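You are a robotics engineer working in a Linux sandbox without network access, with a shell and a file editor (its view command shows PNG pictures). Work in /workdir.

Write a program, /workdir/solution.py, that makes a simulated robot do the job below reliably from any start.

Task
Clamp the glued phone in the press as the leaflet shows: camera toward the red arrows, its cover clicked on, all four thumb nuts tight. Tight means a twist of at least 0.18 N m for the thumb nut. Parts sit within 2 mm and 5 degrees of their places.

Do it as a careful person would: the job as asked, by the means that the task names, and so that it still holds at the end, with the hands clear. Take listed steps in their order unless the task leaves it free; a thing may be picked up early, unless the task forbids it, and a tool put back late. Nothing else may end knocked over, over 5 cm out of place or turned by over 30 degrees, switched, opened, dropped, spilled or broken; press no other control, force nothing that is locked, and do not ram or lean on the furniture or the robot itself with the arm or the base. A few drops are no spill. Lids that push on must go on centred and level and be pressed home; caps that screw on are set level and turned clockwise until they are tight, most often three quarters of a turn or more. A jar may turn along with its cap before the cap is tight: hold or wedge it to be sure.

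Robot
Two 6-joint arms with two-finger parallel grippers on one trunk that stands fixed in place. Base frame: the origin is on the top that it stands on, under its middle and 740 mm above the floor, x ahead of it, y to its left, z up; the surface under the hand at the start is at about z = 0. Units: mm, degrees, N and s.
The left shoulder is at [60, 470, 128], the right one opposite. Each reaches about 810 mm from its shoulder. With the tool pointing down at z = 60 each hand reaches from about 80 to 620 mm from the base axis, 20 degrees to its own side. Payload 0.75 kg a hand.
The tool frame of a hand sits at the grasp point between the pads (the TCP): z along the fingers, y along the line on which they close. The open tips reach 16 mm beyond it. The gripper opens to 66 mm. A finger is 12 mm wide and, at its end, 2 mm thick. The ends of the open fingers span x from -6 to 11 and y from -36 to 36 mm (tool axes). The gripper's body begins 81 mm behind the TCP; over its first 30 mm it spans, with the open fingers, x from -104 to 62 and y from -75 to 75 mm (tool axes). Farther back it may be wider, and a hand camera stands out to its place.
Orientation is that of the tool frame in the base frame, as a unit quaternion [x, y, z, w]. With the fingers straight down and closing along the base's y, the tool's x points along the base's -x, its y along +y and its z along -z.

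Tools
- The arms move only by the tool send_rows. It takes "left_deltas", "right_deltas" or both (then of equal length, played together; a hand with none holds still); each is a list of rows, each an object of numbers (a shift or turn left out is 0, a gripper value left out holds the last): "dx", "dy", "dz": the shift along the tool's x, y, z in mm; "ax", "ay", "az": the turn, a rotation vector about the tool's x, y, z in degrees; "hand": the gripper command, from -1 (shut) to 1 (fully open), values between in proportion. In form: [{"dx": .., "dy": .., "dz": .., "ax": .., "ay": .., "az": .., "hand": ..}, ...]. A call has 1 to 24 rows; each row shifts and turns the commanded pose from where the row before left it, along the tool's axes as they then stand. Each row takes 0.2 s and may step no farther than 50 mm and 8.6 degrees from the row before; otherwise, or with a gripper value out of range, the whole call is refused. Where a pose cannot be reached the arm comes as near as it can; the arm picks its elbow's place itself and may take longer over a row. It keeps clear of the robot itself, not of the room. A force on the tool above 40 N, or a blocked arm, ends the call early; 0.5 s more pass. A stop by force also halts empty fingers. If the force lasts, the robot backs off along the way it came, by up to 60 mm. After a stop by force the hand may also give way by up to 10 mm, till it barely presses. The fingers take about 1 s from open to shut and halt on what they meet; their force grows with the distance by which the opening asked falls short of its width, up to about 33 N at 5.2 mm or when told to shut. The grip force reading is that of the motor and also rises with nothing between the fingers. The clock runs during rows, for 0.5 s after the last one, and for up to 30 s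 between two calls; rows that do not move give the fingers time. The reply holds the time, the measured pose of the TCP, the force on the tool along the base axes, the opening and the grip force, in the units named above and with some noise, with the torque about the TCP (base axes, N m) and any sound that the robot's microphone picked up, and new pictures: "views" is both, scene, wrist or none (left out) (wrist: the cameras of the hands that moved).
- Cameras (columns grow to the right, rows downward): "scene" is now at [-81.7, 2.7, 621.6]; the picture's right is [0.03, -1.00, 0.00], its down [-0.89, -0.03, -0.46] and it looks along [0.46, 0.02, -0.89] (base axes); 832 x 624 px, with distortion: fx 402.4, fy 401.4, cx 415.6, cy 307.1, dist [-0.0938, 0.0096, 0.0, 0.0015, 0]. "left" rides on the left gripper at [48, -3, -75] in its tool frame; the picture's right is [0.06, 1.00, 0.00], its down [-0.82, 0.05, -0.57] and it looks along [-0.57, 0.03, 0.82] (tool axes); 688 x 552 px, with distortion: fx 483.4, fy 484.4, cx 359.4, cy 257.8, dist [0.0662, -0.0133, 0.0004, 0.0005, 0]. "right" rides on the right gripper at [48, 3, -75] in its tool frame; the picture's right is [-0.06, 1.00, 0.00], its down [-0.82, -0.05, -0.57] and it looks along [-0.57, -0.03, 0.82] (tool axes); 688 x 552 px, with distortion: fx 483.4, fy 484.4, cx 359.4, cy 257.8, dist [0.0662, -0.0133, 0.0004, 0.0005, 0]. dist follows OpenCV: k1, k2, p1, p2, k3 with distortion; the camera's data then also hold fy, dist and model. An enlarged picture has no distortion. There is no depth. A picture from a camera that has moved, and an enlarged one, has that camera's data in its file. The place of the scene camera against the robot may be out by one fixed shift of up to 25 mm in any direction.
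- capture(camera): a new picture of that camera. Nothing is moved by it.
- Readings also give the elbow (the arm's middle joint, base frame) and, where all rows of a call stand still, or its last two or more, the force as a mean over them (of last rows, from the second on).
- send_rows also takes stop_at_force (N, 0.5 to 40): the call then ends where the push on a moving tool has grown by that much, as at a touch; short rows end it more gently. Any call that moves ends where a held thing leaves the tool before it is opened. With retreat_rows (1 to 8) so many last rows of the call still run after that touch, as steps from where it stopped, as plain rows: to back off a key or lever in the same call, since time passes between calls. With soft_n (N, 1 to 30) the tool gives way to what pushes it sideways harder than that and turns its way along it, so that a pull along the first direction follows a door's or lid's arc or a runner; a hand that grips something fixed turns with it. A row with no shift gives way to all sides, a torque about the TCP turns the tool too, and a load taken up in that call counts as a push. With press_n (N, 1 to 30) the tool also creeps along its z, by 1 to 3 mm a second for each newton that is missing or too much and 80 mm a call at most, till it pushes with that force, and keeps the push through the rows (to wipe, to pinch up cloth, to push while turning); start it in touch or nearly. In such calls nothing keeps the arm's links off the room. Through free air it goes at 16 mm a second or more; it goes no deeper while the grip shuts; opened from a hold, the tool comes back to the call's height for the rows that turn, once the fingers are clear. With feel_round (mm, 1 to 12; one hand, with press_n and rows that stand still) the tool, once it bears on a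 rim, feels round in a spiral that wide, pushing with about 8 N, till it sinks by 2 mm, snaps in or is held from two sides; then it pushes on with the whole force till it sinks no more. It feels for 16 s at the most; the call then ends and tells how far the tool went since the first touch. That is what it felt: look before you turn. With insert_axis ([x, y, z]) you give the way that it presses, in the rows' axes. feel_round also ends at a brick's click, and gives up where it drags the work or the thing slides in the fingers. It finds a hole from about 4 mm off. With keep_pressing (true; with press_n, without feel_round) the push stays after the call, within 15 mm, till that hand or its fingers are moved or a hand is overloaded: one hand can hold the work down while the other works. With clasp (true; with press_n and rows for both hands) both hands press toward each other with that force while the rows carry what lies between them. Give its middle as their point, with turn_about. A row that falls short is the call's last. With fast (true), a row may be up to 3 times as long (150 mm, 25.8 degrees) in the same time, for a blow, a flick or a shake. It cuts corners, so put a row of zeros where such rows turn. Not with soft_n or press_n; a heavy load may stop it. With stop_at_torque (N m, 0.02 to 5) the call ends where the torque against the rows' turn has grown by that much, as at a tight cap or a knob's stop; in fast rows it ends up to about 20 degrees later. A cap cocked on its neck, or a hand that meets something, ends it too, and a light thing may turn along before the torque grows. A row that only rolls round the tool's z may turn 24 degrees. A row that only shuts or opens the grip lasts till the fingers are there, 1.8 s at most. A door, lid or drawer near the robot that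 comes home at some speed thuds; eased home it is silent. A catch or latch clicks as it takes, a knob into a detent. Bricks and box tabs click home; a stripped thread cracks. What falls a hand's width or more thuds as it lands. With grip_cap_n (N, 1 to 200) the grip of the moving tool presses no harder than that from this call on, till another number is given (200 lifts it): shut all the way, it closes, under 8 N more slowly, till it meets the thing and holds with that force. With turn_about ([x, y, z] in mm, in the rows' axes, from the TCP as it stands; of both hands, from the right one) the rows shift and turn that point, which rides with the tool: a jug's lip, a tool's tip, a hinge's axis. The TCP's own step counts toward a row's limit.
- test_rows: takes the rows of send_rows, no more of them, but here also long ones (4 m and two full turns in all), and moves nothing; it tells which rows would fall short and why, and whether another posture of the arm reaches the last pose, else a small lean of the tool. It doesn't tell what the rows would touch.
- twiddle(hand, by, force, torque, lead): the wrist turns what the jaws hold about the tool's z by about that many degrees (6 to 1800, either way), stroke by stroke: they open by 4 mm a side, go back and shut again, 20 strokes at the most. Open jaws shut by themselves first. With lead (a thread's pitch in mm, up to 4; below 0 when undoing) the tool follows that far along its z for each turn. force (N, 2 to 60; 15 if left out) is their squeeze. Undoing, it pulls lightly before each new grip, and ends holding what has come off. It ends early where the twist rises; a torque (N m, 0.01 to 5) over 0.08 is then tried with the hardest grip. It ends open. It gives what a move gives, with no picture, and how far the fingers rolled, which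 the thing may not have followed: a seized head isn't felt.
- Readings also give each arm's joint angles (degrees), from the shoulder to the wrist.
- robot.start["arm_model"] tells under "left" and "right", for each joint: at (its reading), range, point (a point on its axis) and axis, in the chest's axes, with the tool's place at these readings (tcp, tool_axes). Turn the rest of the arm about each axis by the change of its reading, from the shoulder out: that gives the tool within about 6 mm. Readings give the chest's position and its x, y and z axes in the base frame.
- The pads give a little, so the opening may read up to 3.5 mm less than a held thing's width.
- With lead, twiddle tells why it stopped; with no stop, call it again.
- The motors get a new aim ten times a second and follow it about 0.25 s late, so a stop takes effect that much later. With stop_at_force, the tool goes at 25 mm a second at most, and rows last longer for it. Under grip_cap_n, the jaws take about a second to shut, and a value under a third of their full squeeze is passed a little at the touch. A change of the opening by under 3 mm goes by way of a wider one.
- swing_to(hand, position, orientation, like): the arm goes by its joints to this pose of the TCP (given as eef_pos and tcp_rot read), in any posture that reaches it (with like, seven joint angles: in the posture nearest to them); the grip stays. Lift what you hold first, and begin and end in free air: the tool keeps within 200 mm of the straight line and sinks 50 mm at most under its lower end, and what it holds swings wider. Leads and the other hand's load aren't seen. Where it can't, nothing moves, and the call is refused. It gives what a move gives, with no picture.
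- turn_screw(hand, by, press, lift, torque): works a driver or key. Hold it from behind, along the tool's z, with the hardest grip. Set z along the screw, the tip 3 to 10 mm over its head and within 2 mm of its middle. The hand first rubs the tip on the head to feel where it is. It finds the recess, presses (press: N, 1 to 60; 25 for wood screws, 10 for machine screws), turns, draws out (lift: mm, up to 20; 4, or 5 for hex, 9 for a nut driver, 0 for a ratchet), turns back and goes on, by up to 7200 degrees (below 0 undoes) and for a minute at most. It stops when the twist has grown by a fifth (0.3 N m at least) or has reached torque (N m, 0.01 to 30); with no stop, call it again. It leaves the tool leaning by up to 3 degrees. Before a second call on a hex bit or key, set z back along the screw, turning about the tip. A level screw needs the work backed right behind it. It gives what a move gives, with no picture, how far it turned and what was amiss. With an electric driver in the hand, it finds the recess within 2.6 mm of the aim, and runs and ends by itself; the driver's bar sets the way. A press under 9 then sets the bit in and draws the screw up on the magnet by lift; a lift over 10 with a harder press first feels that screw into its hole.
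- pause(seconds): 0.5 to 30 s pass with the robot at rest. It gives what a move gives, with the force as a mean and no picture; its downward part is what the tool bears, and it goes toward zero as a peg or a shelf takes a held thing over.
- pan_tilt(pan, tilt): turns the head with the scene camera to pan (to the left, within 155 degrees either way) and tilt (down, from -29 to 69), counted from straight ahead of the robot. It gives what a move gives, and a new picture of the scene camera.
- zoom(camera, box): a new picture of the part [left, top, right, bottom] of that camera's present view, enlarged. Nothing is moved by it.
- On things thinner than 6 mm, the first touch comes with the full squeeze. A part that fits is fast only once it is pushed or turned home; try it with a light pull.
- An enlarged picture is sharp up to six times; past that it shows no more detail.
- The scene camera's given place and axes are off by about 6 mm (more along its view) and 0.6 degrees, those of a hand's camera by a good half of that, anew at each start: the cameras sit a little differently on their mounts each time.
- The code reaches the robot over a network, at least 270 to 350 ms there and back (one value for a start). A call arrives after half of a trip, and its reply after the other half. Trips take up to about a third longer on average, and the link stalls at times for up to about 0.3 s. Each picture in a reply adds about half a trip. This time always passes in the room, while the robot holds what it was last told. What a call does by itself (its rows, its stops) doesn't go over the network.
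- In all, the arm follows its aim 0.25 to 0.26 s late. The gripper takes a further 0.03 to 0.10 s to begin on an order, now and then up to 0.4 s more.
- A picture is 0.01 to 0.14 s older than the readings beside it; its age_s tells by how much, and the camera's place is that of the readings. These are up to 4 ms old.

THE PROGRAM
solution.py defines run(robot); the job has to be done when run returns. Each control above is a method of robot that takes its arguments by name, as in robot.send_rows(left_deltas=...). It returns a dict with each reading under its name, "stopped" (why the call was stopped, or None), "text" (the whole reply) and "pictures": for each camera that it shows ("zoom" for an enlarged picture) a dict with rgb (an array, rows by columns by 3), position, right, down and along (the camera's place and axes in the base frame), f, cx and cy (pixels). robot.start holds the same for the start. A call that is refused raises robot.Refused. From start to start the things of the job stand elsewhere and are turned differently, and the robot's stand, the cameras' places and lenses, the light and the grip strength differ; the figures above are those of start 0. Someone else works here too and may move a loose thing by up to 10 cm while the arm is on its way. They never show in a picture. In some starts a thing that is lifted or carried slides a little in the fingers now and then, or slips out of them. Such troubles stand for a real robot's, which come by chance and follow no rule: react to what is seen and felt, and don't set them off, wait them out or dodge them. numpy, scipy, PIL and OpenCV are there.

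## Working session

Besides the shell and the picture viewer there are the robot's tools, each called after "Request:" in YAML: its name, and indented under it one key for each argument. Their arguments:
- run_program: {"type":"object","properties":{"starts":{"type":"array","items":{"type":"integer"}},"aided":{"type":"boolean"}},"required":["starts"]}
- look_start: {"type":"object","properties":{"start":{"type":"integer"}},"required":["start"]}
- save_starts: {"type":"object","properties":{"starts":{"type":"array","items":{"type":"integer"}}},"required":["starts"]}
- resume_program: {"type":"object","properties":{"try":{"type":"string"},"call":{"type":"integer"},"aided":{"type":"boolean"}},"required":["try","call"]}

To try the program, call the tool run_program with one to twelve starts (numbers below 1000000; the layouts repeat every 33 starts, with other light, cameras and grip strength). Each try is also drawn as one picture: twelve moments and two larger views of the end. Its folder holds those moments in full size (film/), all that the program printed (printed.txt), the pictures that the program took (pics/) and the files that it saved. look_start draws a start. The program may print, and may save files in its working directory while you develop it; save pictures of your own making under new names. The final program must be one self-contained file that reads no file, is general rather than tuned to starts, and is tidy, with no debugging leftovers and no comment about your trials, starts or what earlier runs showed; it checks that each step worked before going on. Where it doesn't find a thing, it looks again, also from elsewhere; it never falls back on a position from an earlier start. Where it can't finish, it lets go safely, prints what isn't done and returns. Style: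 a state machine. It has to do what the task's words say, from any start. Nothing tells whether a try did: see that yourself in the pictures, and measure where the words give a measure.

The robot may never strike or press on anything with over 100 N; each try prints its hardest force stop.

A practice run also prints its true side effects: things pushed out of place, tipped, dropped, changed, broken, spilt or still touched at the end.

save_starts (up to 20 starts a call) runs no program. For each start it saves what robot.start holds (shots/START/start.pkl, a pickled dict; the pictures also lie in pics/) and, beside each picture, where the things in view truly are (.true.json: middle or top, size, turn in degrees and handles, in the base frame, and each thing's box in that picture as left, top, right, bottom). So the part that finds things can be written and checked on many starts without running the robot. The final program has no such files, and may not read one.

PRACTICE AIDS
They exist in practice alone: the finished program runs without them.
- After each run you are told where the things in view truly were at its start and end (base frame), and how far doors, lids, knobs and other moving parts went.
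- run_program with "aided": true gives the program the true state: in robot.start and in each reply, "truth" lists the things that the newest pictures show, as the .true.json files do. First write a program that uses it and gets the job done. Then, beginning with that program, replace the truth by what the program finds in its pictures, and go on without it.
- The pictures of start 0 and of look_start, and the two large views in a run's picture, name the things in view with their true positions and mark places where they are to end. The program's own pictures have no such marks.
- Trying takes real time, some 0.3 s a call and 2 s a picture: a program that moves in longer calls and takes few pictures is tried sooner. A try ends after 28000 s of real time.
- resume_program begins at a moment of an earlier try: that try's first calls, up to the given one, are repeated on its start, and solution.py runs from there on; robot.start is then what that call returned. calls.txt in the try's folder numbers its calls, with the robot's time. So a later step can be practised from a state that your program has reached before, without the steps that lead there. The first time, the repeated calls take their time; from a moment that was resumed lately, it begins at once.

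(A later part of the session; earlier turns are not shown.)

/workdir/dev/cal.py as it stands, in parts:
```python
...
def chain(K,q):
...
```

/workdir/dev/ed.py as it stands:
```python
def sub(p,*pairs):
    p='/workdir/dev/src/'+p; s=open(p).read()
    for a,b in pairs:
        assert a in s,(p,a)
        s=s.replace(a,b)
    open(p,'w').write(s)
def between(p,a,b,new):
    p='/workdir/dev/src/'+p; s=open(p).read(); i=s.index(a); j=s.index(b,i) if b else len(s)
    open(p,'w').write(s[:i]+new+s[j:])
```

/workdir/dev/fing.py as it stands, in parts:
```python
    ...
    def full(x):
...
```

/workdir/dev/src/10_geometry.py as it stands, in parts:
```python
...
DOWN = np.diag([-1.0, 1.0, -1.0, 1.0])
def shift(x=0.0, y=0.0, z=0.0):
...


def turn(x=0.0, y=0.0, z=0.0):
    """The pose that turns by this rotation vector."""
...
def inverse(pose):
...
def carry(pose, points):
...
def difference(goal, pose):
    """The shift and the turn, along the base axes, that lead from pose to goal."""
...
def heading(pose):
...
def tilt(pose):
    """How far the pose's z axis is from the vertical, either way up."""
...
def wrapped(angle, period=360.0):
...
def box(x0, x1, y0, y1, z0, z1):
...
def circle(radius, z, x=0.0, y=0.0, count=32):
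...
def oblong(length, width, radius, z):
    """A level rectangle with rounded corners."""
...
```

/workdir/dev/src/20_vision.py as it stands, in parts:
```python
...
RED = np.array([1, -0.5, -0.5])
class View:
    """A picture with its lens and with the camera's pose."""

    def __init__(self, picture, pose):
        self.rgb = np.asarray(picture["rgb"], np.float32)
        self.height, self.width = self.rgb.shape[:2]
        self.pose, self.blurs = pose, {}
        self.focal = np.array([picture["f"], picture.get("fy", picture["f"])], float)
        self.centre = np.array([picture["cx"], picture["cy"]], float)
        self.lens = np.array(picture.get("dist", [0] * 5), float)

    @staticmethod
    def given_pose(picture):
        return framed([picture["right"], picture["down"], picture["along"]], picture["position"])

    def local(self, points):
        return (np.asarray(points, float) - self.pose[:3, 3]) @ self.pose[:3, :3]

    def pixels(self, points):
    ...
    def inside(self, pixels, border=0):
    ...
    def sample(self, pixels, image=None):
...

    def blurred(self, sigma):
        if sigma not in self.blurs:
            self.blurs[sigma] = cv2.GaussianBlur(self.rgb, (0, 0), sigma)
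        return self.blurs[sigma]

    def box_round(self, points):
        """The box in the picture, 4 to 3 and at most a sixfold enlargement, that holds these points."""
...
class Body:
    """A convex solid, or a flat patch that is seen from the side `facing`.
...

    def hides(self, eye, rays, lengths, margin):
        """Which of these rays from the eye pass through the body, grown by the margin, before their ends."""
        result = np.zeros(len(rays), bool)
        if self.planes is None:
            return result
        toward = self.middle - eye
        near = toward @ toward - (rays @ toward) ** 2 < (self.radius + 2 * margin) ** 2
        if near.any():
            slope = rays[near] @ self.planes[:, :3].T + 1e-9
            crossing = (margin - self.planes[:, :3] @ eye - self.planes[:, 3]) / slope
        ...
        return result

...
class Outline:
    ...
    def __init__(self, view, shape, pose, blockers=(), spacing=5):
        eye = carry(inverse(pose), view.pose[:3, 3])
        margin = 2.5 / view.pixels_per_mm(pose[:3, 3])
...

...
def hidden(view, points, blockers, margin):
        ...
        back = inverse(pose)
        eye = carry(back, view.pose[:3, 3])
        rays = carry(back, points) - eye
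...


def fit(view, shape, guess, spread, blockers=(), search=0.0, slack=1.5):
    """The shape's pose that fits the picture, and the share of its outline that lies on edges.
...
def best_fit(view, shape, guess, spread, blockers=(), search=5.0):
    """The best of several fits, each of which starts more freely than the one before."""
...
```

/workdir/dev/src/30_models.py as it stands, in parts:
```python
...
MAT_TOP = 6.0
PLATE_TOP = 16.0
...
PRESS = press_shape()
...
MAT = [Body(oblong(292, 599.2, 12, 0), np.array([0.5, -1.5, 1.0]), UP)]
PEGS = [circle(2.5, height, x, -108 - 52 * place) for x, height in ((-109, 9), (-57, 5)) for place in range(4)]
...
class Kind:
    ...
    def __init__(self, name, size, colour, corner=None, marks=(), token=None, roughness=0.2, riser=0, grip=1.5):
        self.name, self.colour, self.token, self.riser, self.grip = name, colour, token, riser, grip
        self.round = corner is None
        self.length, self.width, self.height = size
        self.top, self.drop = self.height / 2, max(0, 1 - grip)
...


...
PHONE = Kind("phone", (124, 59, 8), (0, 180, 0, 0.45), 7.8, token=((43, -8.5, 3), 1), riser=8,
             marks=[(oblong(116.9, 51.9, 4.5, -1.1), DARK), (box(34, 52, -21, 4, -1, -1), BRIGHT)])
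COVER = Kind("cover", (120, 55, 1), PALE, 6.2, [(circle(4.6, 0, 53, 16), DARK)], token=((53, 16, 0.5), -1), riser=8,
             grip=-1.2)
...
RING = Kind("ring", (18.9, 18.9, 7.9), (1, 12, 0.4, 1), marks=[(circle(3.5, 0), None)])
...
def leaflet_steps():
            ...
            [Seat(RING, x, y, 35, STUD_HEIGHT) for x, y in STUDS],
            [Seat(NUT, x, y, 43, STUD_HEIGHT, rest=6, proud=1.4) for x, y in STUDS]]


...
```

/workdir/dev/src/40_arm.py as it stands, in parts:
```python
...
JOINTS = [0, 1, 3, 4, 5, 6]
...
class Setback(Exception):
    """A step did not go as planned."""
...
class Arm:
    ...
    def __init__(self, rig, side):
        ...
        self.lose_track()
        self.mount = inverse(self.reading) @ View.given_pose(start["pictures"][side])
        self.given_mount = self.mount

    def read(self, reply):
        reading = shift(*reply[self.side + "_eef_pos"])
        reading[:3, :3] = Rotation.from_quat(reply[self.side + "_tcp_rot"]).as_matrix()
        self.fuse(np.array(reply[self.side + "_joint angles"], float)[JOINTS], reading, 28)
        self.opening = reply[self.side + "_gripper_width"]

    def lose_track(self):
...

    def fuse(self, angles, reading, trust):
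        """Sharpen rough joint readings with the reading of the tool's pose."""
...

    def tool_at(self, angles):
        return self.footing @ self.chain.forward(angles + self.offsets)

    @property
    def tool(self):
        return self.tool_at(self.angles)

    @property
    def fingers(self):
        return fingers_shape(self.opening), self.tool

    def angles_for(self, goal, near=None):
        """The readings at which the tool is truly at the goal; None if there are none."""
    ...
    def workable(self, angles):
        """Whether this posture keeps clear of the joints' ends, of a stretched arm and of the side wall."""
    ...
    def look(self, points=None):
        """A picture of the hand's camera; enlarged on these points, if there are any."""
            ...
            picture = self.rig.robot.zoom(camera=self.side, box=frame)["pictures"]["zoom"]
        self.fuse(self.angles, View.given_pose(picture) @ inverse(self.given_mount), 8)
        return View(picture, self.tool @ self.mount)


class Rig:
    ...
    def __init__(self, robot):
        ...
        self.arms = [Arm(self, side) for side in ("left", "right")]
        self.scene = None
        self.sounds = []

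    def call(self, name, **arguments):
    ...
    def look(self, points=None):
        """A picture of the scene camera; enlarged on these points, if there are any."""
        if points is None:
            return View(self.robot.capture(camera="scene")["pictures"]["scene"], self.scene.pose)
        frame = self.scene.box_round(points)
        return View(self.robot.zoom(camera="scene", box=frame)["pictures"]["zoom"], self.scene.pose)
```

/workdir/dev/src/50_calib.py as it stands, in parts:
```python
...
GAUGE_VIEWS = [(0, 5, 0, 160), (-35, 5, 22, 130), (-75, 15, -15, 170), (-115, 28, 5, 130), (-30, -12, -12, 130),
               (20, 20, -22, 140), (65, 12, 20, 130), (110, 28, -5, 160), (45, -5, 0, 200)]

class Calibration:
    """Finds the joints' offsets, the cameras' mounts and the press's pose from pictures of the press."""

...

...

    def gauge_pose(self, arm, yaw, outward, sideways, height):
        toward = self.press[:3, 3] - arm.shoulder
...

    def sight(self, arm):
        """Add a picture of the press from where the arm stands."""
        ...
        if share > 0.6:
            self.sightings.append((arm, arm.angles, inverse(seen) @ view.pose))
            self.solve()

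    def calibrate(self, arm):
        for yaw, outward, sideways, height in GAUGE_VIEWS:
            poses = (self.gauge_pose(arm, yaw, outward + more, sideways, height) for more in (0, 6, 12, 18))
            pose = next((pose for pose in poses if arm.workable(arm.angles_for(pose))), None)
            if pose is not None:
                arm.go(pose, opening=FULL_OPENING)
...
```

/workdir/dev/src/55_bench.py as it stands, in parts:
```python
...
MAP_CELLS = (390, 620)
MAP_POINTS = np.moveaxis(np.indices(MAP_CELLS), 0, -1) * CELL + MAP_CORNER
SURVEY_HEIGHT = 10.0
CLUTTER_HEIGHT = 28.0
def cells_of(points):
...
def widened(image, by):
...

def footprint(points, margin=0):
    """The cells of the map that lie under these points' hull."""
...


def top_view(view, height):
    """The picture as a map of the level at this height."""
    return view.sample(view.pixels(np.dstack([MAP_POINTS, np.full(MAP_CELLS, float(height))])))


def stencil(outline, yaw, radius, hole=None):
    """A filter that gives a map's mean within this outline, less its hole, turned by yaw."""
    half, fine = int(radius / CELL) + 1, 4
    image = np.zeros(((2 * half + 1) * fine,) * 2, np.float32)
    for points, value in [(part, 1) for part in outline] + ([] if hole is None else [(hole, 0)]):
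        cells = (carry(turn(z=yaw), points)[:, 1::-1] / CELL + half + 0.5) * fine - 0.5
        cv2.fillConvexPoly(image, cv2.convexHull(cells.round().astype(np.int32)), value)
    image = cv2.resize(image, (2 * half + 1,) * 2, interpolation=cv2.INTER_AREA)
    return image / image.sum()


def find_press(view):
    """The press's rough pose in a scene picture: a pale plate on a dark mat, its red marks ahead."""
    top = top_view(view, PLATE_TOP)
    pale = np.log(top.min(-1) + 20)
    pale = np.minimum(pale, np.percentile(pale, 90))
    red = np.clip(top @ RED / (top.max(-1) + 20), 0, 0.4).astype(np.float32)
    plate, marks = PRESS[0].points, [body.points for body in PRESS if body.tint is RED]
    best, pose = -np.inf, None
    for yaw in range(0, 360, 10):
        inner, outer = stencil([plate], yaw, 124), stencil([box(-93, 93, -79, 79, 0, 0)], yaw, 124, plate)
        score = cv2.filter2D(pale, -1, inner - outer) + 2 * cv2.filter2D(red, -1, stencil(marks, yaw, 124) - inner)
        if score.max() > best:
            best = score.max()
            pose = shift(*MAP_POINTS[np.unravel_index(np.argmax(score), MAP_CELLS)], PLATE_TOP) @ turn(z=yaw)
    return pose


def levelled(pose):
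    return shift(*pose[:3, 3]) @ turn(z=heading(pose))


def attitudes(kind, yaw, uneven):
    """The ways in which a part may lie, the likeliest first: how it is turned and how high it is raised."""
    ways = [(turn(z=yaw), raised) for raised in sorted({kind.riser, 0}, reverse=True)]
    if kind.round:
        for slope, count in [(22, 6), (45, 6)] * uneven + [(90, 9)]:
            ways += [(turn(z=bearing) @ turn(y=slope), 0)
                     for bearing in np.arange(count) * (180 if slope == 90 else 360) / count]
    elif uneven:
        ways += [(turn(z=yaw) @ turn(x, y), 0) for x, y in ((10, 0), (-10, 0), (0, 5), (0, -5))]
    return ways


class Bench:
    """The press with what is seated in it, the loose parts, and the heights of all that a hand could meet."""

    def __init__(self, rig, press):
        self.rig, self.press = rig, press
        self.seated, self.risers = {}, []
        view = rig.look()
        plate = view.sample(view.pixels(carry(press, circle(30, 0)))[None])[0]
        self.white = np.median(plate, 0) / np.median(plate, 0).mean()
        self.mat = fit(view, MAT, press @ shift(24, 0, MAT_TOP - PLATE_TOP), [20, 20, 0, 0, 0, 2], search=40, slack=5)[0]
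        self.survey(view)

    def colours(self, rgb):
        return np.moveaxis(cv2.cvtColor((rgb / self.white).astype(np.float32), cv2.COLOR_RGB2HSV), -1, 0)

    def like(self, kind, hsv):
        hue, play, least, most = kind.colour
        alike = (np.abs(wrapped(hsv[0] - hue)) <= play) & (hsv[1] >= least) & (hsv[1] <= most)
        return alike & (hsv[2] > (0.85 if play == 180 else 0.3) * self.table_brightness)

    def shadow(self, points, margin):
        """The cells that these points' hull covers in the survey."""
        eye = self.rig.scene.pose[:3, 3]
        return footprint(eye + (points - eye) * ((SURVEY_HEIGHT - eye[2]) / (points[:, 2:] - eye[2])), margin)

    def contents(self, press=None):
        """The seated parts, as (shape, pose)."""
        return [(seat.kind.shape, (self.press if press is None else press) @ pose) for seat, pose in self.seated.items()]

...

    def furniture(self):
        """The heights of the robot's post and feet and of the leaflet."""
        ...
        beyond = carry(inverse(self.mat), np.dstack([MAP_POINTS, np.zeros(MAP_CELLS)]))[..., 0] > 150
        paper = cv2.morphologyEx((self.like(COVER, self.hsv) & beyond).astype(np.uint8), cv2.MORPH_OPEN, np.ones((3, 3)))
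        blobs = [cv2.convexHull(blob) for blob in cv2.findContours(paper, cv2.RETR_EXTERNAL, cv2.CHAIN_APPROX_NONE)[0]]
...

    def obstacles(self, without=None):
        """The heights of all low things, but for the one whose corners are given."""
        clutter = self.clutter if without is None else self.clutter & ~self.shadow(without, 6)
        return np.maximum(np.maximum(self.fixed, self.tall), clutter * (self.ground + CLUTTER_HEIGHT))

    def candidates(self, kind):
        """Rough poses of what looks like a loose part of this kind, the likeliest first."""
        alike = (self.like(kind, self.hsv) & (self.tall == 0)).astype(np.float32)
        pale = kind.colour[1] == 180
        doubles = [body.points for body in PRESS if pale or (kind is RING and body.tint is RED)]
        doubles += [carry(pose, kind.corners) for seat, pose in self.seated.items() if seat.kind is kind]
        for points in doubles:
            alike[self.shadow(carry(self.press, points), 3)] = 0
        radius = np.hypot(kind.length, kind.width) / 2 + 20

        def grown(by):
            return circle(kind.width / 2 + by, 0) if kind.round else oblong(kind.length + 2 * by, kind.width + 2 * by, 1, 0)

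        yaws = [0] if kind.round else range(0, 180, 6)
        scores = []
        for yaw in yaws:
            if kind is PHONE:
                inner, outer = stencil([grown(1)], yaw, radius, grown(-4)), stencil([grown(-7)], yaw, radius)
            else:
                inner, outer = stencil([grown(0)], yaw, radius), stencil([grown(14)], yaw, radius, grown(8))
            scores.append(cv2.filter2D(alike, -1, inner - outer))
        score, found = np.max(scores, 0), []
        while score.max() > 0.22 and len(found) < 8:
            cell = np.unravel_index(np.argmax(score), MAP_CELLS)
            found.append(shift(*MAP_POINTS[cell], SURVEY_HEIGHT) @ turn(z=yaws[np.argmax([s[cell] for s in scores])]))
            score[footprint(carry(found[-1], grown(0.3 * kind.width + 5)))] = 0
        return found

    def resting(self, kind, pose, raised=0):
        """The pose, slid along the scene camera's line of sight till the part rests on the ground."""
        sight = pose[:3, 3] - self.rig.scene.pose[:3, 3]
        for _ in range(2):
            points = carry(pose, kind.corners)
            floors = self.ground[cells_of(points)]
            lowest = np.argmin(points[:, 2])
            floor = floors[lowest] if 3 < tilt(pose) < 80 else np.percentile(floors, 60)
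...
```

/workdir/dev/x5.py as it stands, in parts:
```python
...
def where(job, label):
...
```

View /workdir/runs/003_start0/pics/004_zoom.png

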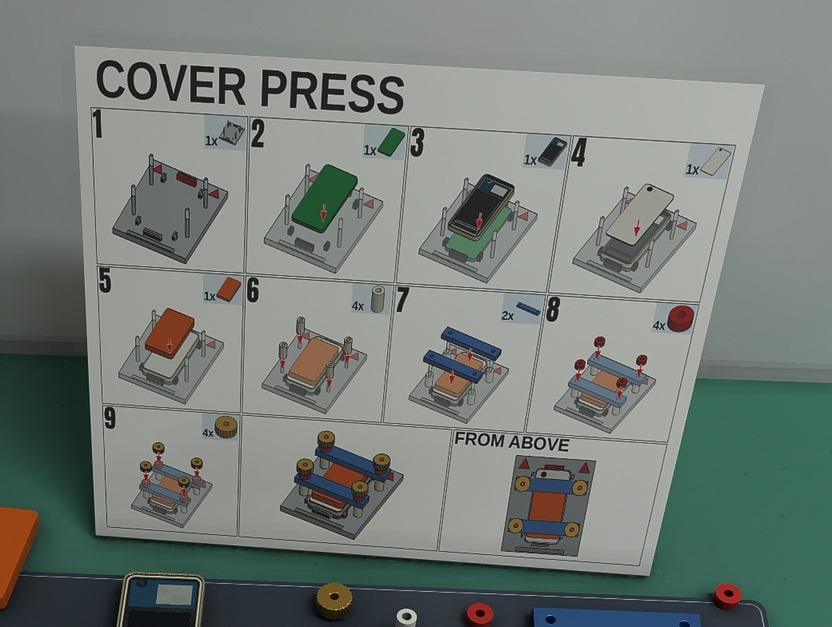

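```bash
cd /workdir && cp -r dev/src dev/src_020 && python3 - <<'E'
exec(open('dev/ed.py').read())
sub('20_vision.py',
('''    """A picture with its lens and with the camera's pose."""

    def __init__(self, picture, pose):
        self.rgb = np.asarray(picture["rgb"], np.float32)
''','''    """A picture, freed of the camera's colour cast `white`, with its lens and with the camera's pose."""

    def __init__(self, picture, pose, white=1.0):
        self.rgb = (np.asarray(picture["rgb"]) / white).astype(np.float32)
'''),
('''        self.pose, self.blurs = pose, {}
''','''        self.pose, self.blurs = pose, {}
'''),
('''    def local(self, points):
        return (np.asarray(points, float) - self.pose[:3, 3]) @ self.pose[:3, :3]
''','''    @property
    def eye(self):
        return self.pose[:3, 3]

    def local(self, points):
        return (np.asarray(points, float) - self.eye) @ self.pose[:3, :3]
'''),
('''    def blurred(self, sigma):''','''    def colours_at(self, points):
        return self.sample(self.pixels(points)[None])[0]

    def blurred(self, sigma):'''),
('carry(inverse(pose), view.pose[:3, 3])','carry(inverse(pose), view.eye)'),
('carry(back, view.pose[:3, 3])','carry(back, view.eye)'),
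)
sub('40_arm.py',
('''        self.mount = inverse(self.reading) @ View.given_pose(start["pictures"][side])
        self.given_mount = self.mount
''','''        self.mount = self.given_mount = inverse(self.reading) @ View.given_pose(start["pictures"][side])
        self.white = np.ones(3)
'''),
('''        reading = shift(*reply[self.side + "_eef_pos"])
        reading[:3, :3] = Rotation.from_quat(reply[self.side + "_tcp_rot"]).as_matrix()
        self.fuse(np.array(reply[self.side + "_joint angles"], float)[JOINTS], reading, 28)
        self.opening = reply[self.side + "_gripper_width"]
''','''        """Take in a reply; the rough joint readings are sharpened with the reading of the tool's pose."""
        self.reading = shift(*reply[self.side + "_eef_pos"])
        self.reading[:3, :3] = Rotation.from_quat(reply[self.side + "_tcp_rot"]).as_matrix()
        self.opening = reply[self.side + "_gripper_width"]
        angles = np.array(reply[self.side + "_joint angles"], float)[JOINTS]
        pose, rates = self.chain.rates(angles)
        weights = np.array([10, 10, 10, 20, 20, 20.0])
        matrix = np.vstack([rates * weights[:, None], np.eye(6) * 28])
        misses = np.r_[difference(self.reading, pose) * weights, np.zeros(6)]
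        self.angles = angles + np.linalg.lstsq(matrix, misses, rcond=None)[0]
'''),
('''        self.fuse(self.angles, View.given_pose(picture) @ inverse(self.given_mount), 8)
        return View(picture, self.tool @ self.mount)
''','''        return View(picture, self.tool @ self.mount, self.white)

    def looking_at(self, point, yaw, outward, sideways, height):
        """A workable pose from which the hand's camera, so high up, sees the point; None if there is none."""
        toward = point - self.shoulder
        for more in (0, 6, 12, 18):
            attitude = turn(z=np.degrees(np.arctan2(toward[1], toward[0]))) @ turn(x=sideways, y=-outward - more)
            attitude = attitude @ turn(z=yaw) @ DOWN
            eye, sight = carry(attitude, self.mount[:3, 3]), carry(attitude, [-0.42, 0, 0.91])
            pose = shift(*(point - sight * (point[2] - height - eye[2]) / sight[2] - eye)) @ attitude
            if self.workable(self.angles_for(pose)):
                return pose
        return None
'''),
('''        self.scene = None
        self.sounds = []
''','''        self.scene, self.white = None, np.ones(3)
        self.sounds = []
'''),
('''            return View(self.robot.capture(camera="scene")["pictures"]["scene"], self.scene.pose)
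        frame = self.scene.box_round(points)
        return View(self.robot.zoom(camera="scene", box=frame)["pictures"]["zoom"], self.scene.pose)
''','''            picture = self.robot.capture(camera="scene")["pictures"]["scene"]
        else:
            picture = self.robot.zoom(camera="scene", box=self.scene.box_round(points))["pictures"]["zoom"]
        return View(picture, self.scene.pose, self.white)

    def nearest_arm(self, point):
        return min(self.arms, key=lambda arm: np.linalg.norm(arm.shoulder - point))
'''))
between('40_arm.py','    def fuse(self','    def tool_at','')
between('50_calib.py','    def gauge_pose','    def sight(self','')
sub('50_calib.py',
('''class Calibration:''','''def colour_cast(view, press):
    """The colour in which this picture shows the press's grey plate."""
    plate = np.median(view.colours_at(carry(press, circle(30, 0))), 0)
    return plate / plate.mean()


class Calibration:'''),
('''            self.sightings.append(''','''            if not known:
                arm.white = arm.white * colour_cast(view, seen)
            self.sightings.append('''),
('''        for yaw, outward, sideways, height in GAUGE_VIEWS:
            poses = (self.gauge_pose(arm, yaw, outward + more, sideways, height) for more in (0, 6, 12, 18))
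            pose = next((pose for pose in poses if arm.workable(arm.angles_for(pose))), None)
''','''        for stance in GAUGE_VIEWS:
            pose = arm.looking_at(self.press[:3, 3], *stance)
'''))

between('55_bench.py','def top_view','def stencil','''def top_view(view, height):
    """The picture as a map of the level at this height; black where it shows nothing."""
    pixels = view.pixels(np.dstack([MAP_POINTS, np.full(MAP_CELLS, float(height))]))
    return view.sample(pixels) * view.inside(pixels)[..., None]


def shadow(eye, points, margin):
    """The cells that these points' hull covers in a survey from this eye."""
    return footprint(eye + (points - eye) * ((SURVEY_HEIGHT - eye[2]) / (points[:, 2:] - eye[2])), margin)


def hsv_of(rgb):
    return np.moveaxis(cv2.cvtColor(np.atleast_3d(rgb).reshape(-1, 1, 3), cv2.COLOR_RGB2HSV).reshape(rgb.shape), -1, 0)


class Overview:
    """A picture of a camera as a map of colours. The table's own brightness tells pale from dark."""

    def __init__(self, camera):
        view = camera.look()
        self.camera, self.eye = camera, view.eye
        self.rgb = cv2.GaussianBlur(top_view(view, SURVEY_HEIGHT), (0, 0), 0.6)
        self.hsv = hue, saturation, value = hsv_of(self.rgb)
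        self.table = (np.abs(hue - 156) < 14) & (saturation > 0.22) & (saturation < 0.56)
        self.brightness = np.median(value[self.table]) if self.table.any() else 100.0

    def like(self, kind, hsv=None):
        """Where the map, or these other colours of the same camera, are of this kind's colour."""
        hue, saturation, value = self.hsv if hsv is None else hsv
        own, play, least, most = kind.colour
        alike = (np.abs(wrapped(hue - own)) <= play) & (saturation >= least) & (saturation <= most)
        return alike & (value > (0.85 if kind.pale else 0.3) * self.brightness)

    def coloured(self, view, kind, pose):
        """Whether another picture of this camera shows a part's own colour where it should."""
        face = kind.corners * ([0.987, 0.973, 0] if kind is PHONE else [0.8, 0.8, 0]) + [0, 0, kind.top]
        spots = face * [0.6, 0.6, 0] if kind.round and tilt(pose) > 60 else face
        return self.like(kind, hsv_of(view.colours_at(carry(pose, spots)))).mean() > 0.4


''')
between('55_bench.py','def attitudes','    def furniture','''def attitudes(kind, yaw, uneven):
    """The ways in which a part may lie, the likeliest first: how it is turned and how high it is raised."""
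    ways = [(turn(z=yaw), raised) for raised in sorted({kind.riser, 0}, reverse=not uneven)]
    if kind.round:
        for slope, count in [(22, 6), (45, 6)] * uneven + [(90, 9)]:
            ways += [(turn(z=bearing) @ turn(y=slope), 0)
                     for bearing in np.arange(count) * (180 if slope == 90 else 360) / count]
    elif uneven:
        slopes = (10, 0), (0, 6), (25, 0), (0, 16), (42, 0), (0, 28), (15, 10), (15, -10)
        ways += [(turn(z=yaw) @ turn(sense * x, sense * y), 0) for x, y in slopes for sense in (1, -1)]
    return ways


def right_way_round(view, kind, pose):
    """The pose, or the one with the part's ends swapped, whichever shows its token."""
    if kind.token is None:
        return pose
    spot, sense = kind.token
    return max(pose, pose @ turn(z=180), key=lambda way: sense * view.colours_at(carry(way, circle(2.5, 0) + spot)).mean())


def tidied(kind, pose):
    """The pose with its top up, set level if it nearly is; a round part's x runs down its slope."""
    if pose[2, 2] < 0:
        pose = pose @ turn(y=180)
    if tilt(pose) < (2.5 if kind.round else 0.8):
        return levelled(pose)
    if kind.round:
        return shift(*pose[:3, 3]) @ turn(z=np.degrees(np.arctan2(pose[1, 2], pose[0, 2]))) @ turn(y=tilt(pose))
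    return pose


class Bench:
    """The press with what is seated in it, the loose parts, and the heights of all that a hand could meet."""

    def __init__(self, rig, press):
        self.rig, self.press = rig, press
        self.seated, self.risers, self.misgrasps = {}, [], []
        self.undisturbed = None
        guess = press @ shift(24, 0, MAT_TOP - PLATE_TOP)
        self.mat = fit(rig.look(), MAT, guess, [20, 20, 0, 0, 0, 2], search=40, slack=5)[0]
        self.survey()

    def contents(self, press=None):
        """The seated parts, as (shape, pose)."""
        press = self.press if press is None else press
        return [(seat.kind.shape, press @ pose) for seat, pose in self.seated.items()]

    def blockers(self, pose):
        """What could hide a loose part at this pose."""
        return [(PRESS, self.press)] + self.contents() if np.linalg.norm((pose - self.press)[:2, 3]) < 200 else []

    def survey(self):
        """Map the ground, what is fixed on it and the clutter, from a new picture of the scene camera."""
        self.overview = overview = Overview(self.rig)
        if self.undisturbed is None:
            self.undisturbed = overview.rgb
        _, saturation, value = overview.hsv
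        on_mat = footprint(carry(self.mat, MAT[0].points))
        mat = widened(on_mat.astype(np.uint8), 8) & (saturation < 0.42) & (value < 0.9 * overview.brightness)
        self.clutter = despeckled(~overview.table & (mat == 0)) > 0
        self.plain = ~self.clutter

        self.ground = np.where(on_mat, MAT_TOP, 0).astype(np.float32)
        small = [carry(self.mat, peg) for peg in PEGS] + self.risers
        for shape, pose in [(PRESS, self.press)] + self.contents():
            for body in shape:
                points = carry(pose, body.points)
                self.clutter &= ~shadow(overview.eye, points, 6)
                if body.planes is not None and (body is PRESS[0] or shape is not PRESS):
                    self.ground = np.maximum(self.ground, footprint(points) * np.float32(points[:, 2].max()))
                elif body.planes is not None:
                    small.append(points)
        self.fixed = self.ground
        for points in small:
            self.fixed = np.maximum(self.fixed, footprint(points, 2) * np.float32(points[:, 2].max()))
        self.tall = self.furniture()
        self.clutter &= self.tall == 0

''')
sub('55_bench.py',
('''def footprint(points''','''def despeckled(mask):
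    return cv2.morphologyEx(mask.astype(np.uint8), cv2.MORPH_OPEN, np.ones((3, 3)))


def footprint(points'''),
('''cv2.morphologyEx((self.like(COVER, self.hsv) & beyond).astype(np.uint8), cv2.MORPH_OPEN, np.ones((3, 3)))''','despeckled(self.overview.like(COVER) & beyond)'))
between('55_bench.py','    def obstacles',None,'''    def obstacles(self, without=None):
        """The heights of all low things, but for the one whose corners are given."""
        clutter = self.clutter if without is None else self.clutter & ~shadow(self.overview.eye, without, 6)
        return np.maximum(np.maximum(self.fixed, self.tall), clutter * (self.ground + CLUTTER_HEIGHT))

    def likeness(self, kind, overview):
        """A map of where a part of this kind may lie: its colour, but for the press's own and the seated parts'."""
        alike = overview.like(kind) & (self.tall == 0)
        change = np.abs(overview.rgb - self.undisturbed).max(-1) if overview is self.overview else 0
        doubles = [body.points for body in PRESS if kind.pale or (kind is RING and body.tint is RED)]
        for points in doubles:
            alike &= ~shadow(overview.eye, carry(self.press, points), 3) | (change > 0.12 * overview.brightness)
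        for seat, pose in self.seated.items():
            if seat.kind is kind:
                alike &= ~shadow(overview.eye, carry(self.press @ pose, kind.corners), 3)
        return alike.astype(np.float32)

    def candidates(self, kind, overview):
        """Rough poses of what looks like a loose part of this kind, the likeliest first."""
        def grown(by):
            return circle(kind.width / 2 + by, 0) if kind.round else oblong(kind.length + 2 * by, kind.width + 2 * by, 1, 0)

        alike, radius = self.likeness(kind, overview), np.hypot(kind.length, kind.width) / 2 + 20
        yaws = [0] if kind.round else range(0, 180, 6)
        scores = []
        for yaw in yaws:
            if kind is PHONE:
                inner, outer = stencil([grown(1)], yaw, radius, grown(-4)), stencil([grown(-7)], yaw, radius)
            else:
                inner, outer = stencil([grown(0)], yaw, radius), stencil([grown(14)], yaw, radius, grown(8))
            scores.append(cv2.filter2D(alike, -1, inner - outer))
        score, found = np.max(scores, 0), []
        while score.max() > 0.22 and len(found) < 8:
            cell = np.unravel_index(np.argmax(score), MAP_CELLS)
            pose = shift(*MAP_POINTS[cell], SURVEY_HEIGHT) @ turn(z=yaws[np.argmax([each[cell] for each in scores])])
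            score[footprint(carry(pose, grown(0.3 * kind.width + 5)))] = 0
            sight = pose[:3, 3] - overview.eye
            line = overview.eye + sight * (np.arange(90.0, -1, -1)[:, None] - overview.eye[2]) / sight[2]
            pose[:3, 3] = line[np.argmax(line[:, 2] <= self.ground[cells_of(line)] + kind.top)]
            found.append(pose)
        return found

    def resting(self, kind, pose, eye, raised=0):
        """The pose, slid along the line of sight till the part rests on the ground."""
        sight = pose[:3, 3] - eye
        for _ in range(2):
            points = carry(pose, np.vstack([kind.corners * [share, share, 1] for share in (1, 0.7, 0.4)]))
            floors = self.ground[cells_of(points)]
            lowest = np.argmin(points[:, 2])
            floor = floors[lowest] if 3 < tilt(pose) < 80 else np.percentile(floors, 60)
            pose = shift(*((floor + raised - points[lowest, 2]) * sight / sight[2])) @ pose
        return pose

    def examine(self, kind, rough, overview):
        """The exact pose of a loose part near this rough one, from an enlarged picture; None if it is none."""
        half = np.array([kind.length, kind.width]) / 2 + (22 if kind.round else 12)
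        view = overview.camera.look(carry(rough, box(-half[0], half[0], -half[1], half[1], -10, 20)))
        blockers, corners = self.blockers(rough), carry(rough, kind.corners)
        uneven = bool(np.ptp(self.obstacles(corners)[footprint(corners, 6)]) > 1)
        best, best_share = None, 0.58
        for attitude, raised in attitudes(kind, heading(rough), uneven):
            pose = shift(*rough[:3, 3]) @ attitude
            if pose[:3, 2] @ (view.eye - pose[:3, 3]) < 0:
                pose = pose @ turn(y=180)
            propped = tilt(pose) > 1 or (uneven and not raised)
            turns = [8 * propped, 8 * propped, 8]
            pose = self.resting(kind, pose, view.eye, raised)
            pose = fit(view, kind.shape, pose, [8, 8, 0, *turns], blockers, 9, 3)[0]
            pose = self.resting(kind, right_way_round(view, kind, pose), view.eye, raised)
            spread = [4, 4, 5] if propped and not kind.round else [2, 2, 0.5]
            pose, share = fit(view, kind.shape, pose, spread + turns, blockers, slack=1.2)
            share -= 0.002 * tilt(pose)
            if share > best_share + (0.02 if best is None else 0.06) and overview.coloured(view, kind, pose):
                best, best_share = pose, share
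            if best_share > 0.8:
                break
        if best is None:
            return None
        return tidied(kind, max(best, self.resting(kind, best, view.eye), key=lambda pose: pose[2, 3]))

    def look_at_press(self):
        """An enlarged picture of the press, by which its pose is kept up to date."""
        for border, search, turns in ((4, 4, [0]), (40, 35, range(-12, 13, 4)), (110, 105, range(-24, 25, 6))):
            frame = carry(self.press, box(-79 - border, 79 + border, -65 - border, 65 + border, 0, 60))
            view = self.rig.look(frame)
            press = self.press
            if len(turns) > 1:
                whole = PRESS + [body.moved(pose) for seat, pose in self.seated.items() for body in seat.kind.shape]
                press = max((fit(view, whole, press @ turn(z=yaw), [30, 30, 0, 0, 0, 4], (), search, 4) for yaw in turns),
                            key=lambda result: result[1])[0]
                view = self.rig.look(carry(press, box(-83, 83, -69, 69, 0, 60)))
            press, share = best_fit(view, PRESS, press, [3, 3, 0, 0, 0, 1], self.contents(press), 4)
            if share > 0.55:
                self.press = press
                return view
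        raise Setback("the press is not to be seen")

    def inspect(self, seat, overview, view, press, blockers=()):
        """Note whether the seat holds its part, from a picture that shows the press at this pose."""
        self.seated.pop(seat, None)
        kind, goal = seat.kind, press @ shift(z=seat.rest / 2) @ seat.pose
        blockers = [*blockers, (PRESS, press)] + self.contents(press)
        spread = [0.3, 0.3, 4, 0, 0, 0] if seat.rest else [2, 2, 0, 0, 0, 2]
        pose, share = best_fit(view, kind.shape, goal, spread, blockers, 4)
        miss = difference(pose, goal)
        in_place = np.hypot(*miss[:2]) < min(1.7, seat.play + 0.2) and abs(miss[2]) < 6 and (kind.round or abs(miss[5]) < 3)
        if share > (0.6 if kind.round else 0.75) and in_place and overview.coloured(view, kind, pose):
            self.seated[seat] = inverse(press) @ pose
        return seat in self.seated
''')
sub('20_vision.py',('''    def hides(self''','''    def moved(self, pose):
        facing = None if self.facing is None else pose[:3, :3] @ self.facing
        return Body(carry(pose, self.points), self.tint, facing, self.edged, self.above, self.roughness)

    def hides(self'''))
sub('30_models.py',('''        self.round = corner is None
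''','''        self.round, self.pale = corner is None, colour[1] == 180
'''),('proud=1.4','proud=0.9'))
E
grep -n "edged" dev/src/*.py | cut -c1-140
```

```text
dev/src/20_vision.py:75:    Its outline is looked for if `edged`; `tint` weighs the colours so that the inside
dev/src/20_vision.py:80:    def __init__(self, points, tint=None, facing=None, edged=True, above=-np.inf, roughness=0.2):
dev/src/20_vision.py:82:        self.tint, self.facing, self.edged, self.above, self.roughness = tint, facing, edged, above, roughness
dev/src/20_vision.py:89:        return Body(carry(pose, self.points), self.tint, facing, self.edged, self.above, self.roughness)
dev/src/20_vision.py:133:            if not body.edged or (body.facing is not None and (eye - body.points[0]) @ body.facing <= 0):
```

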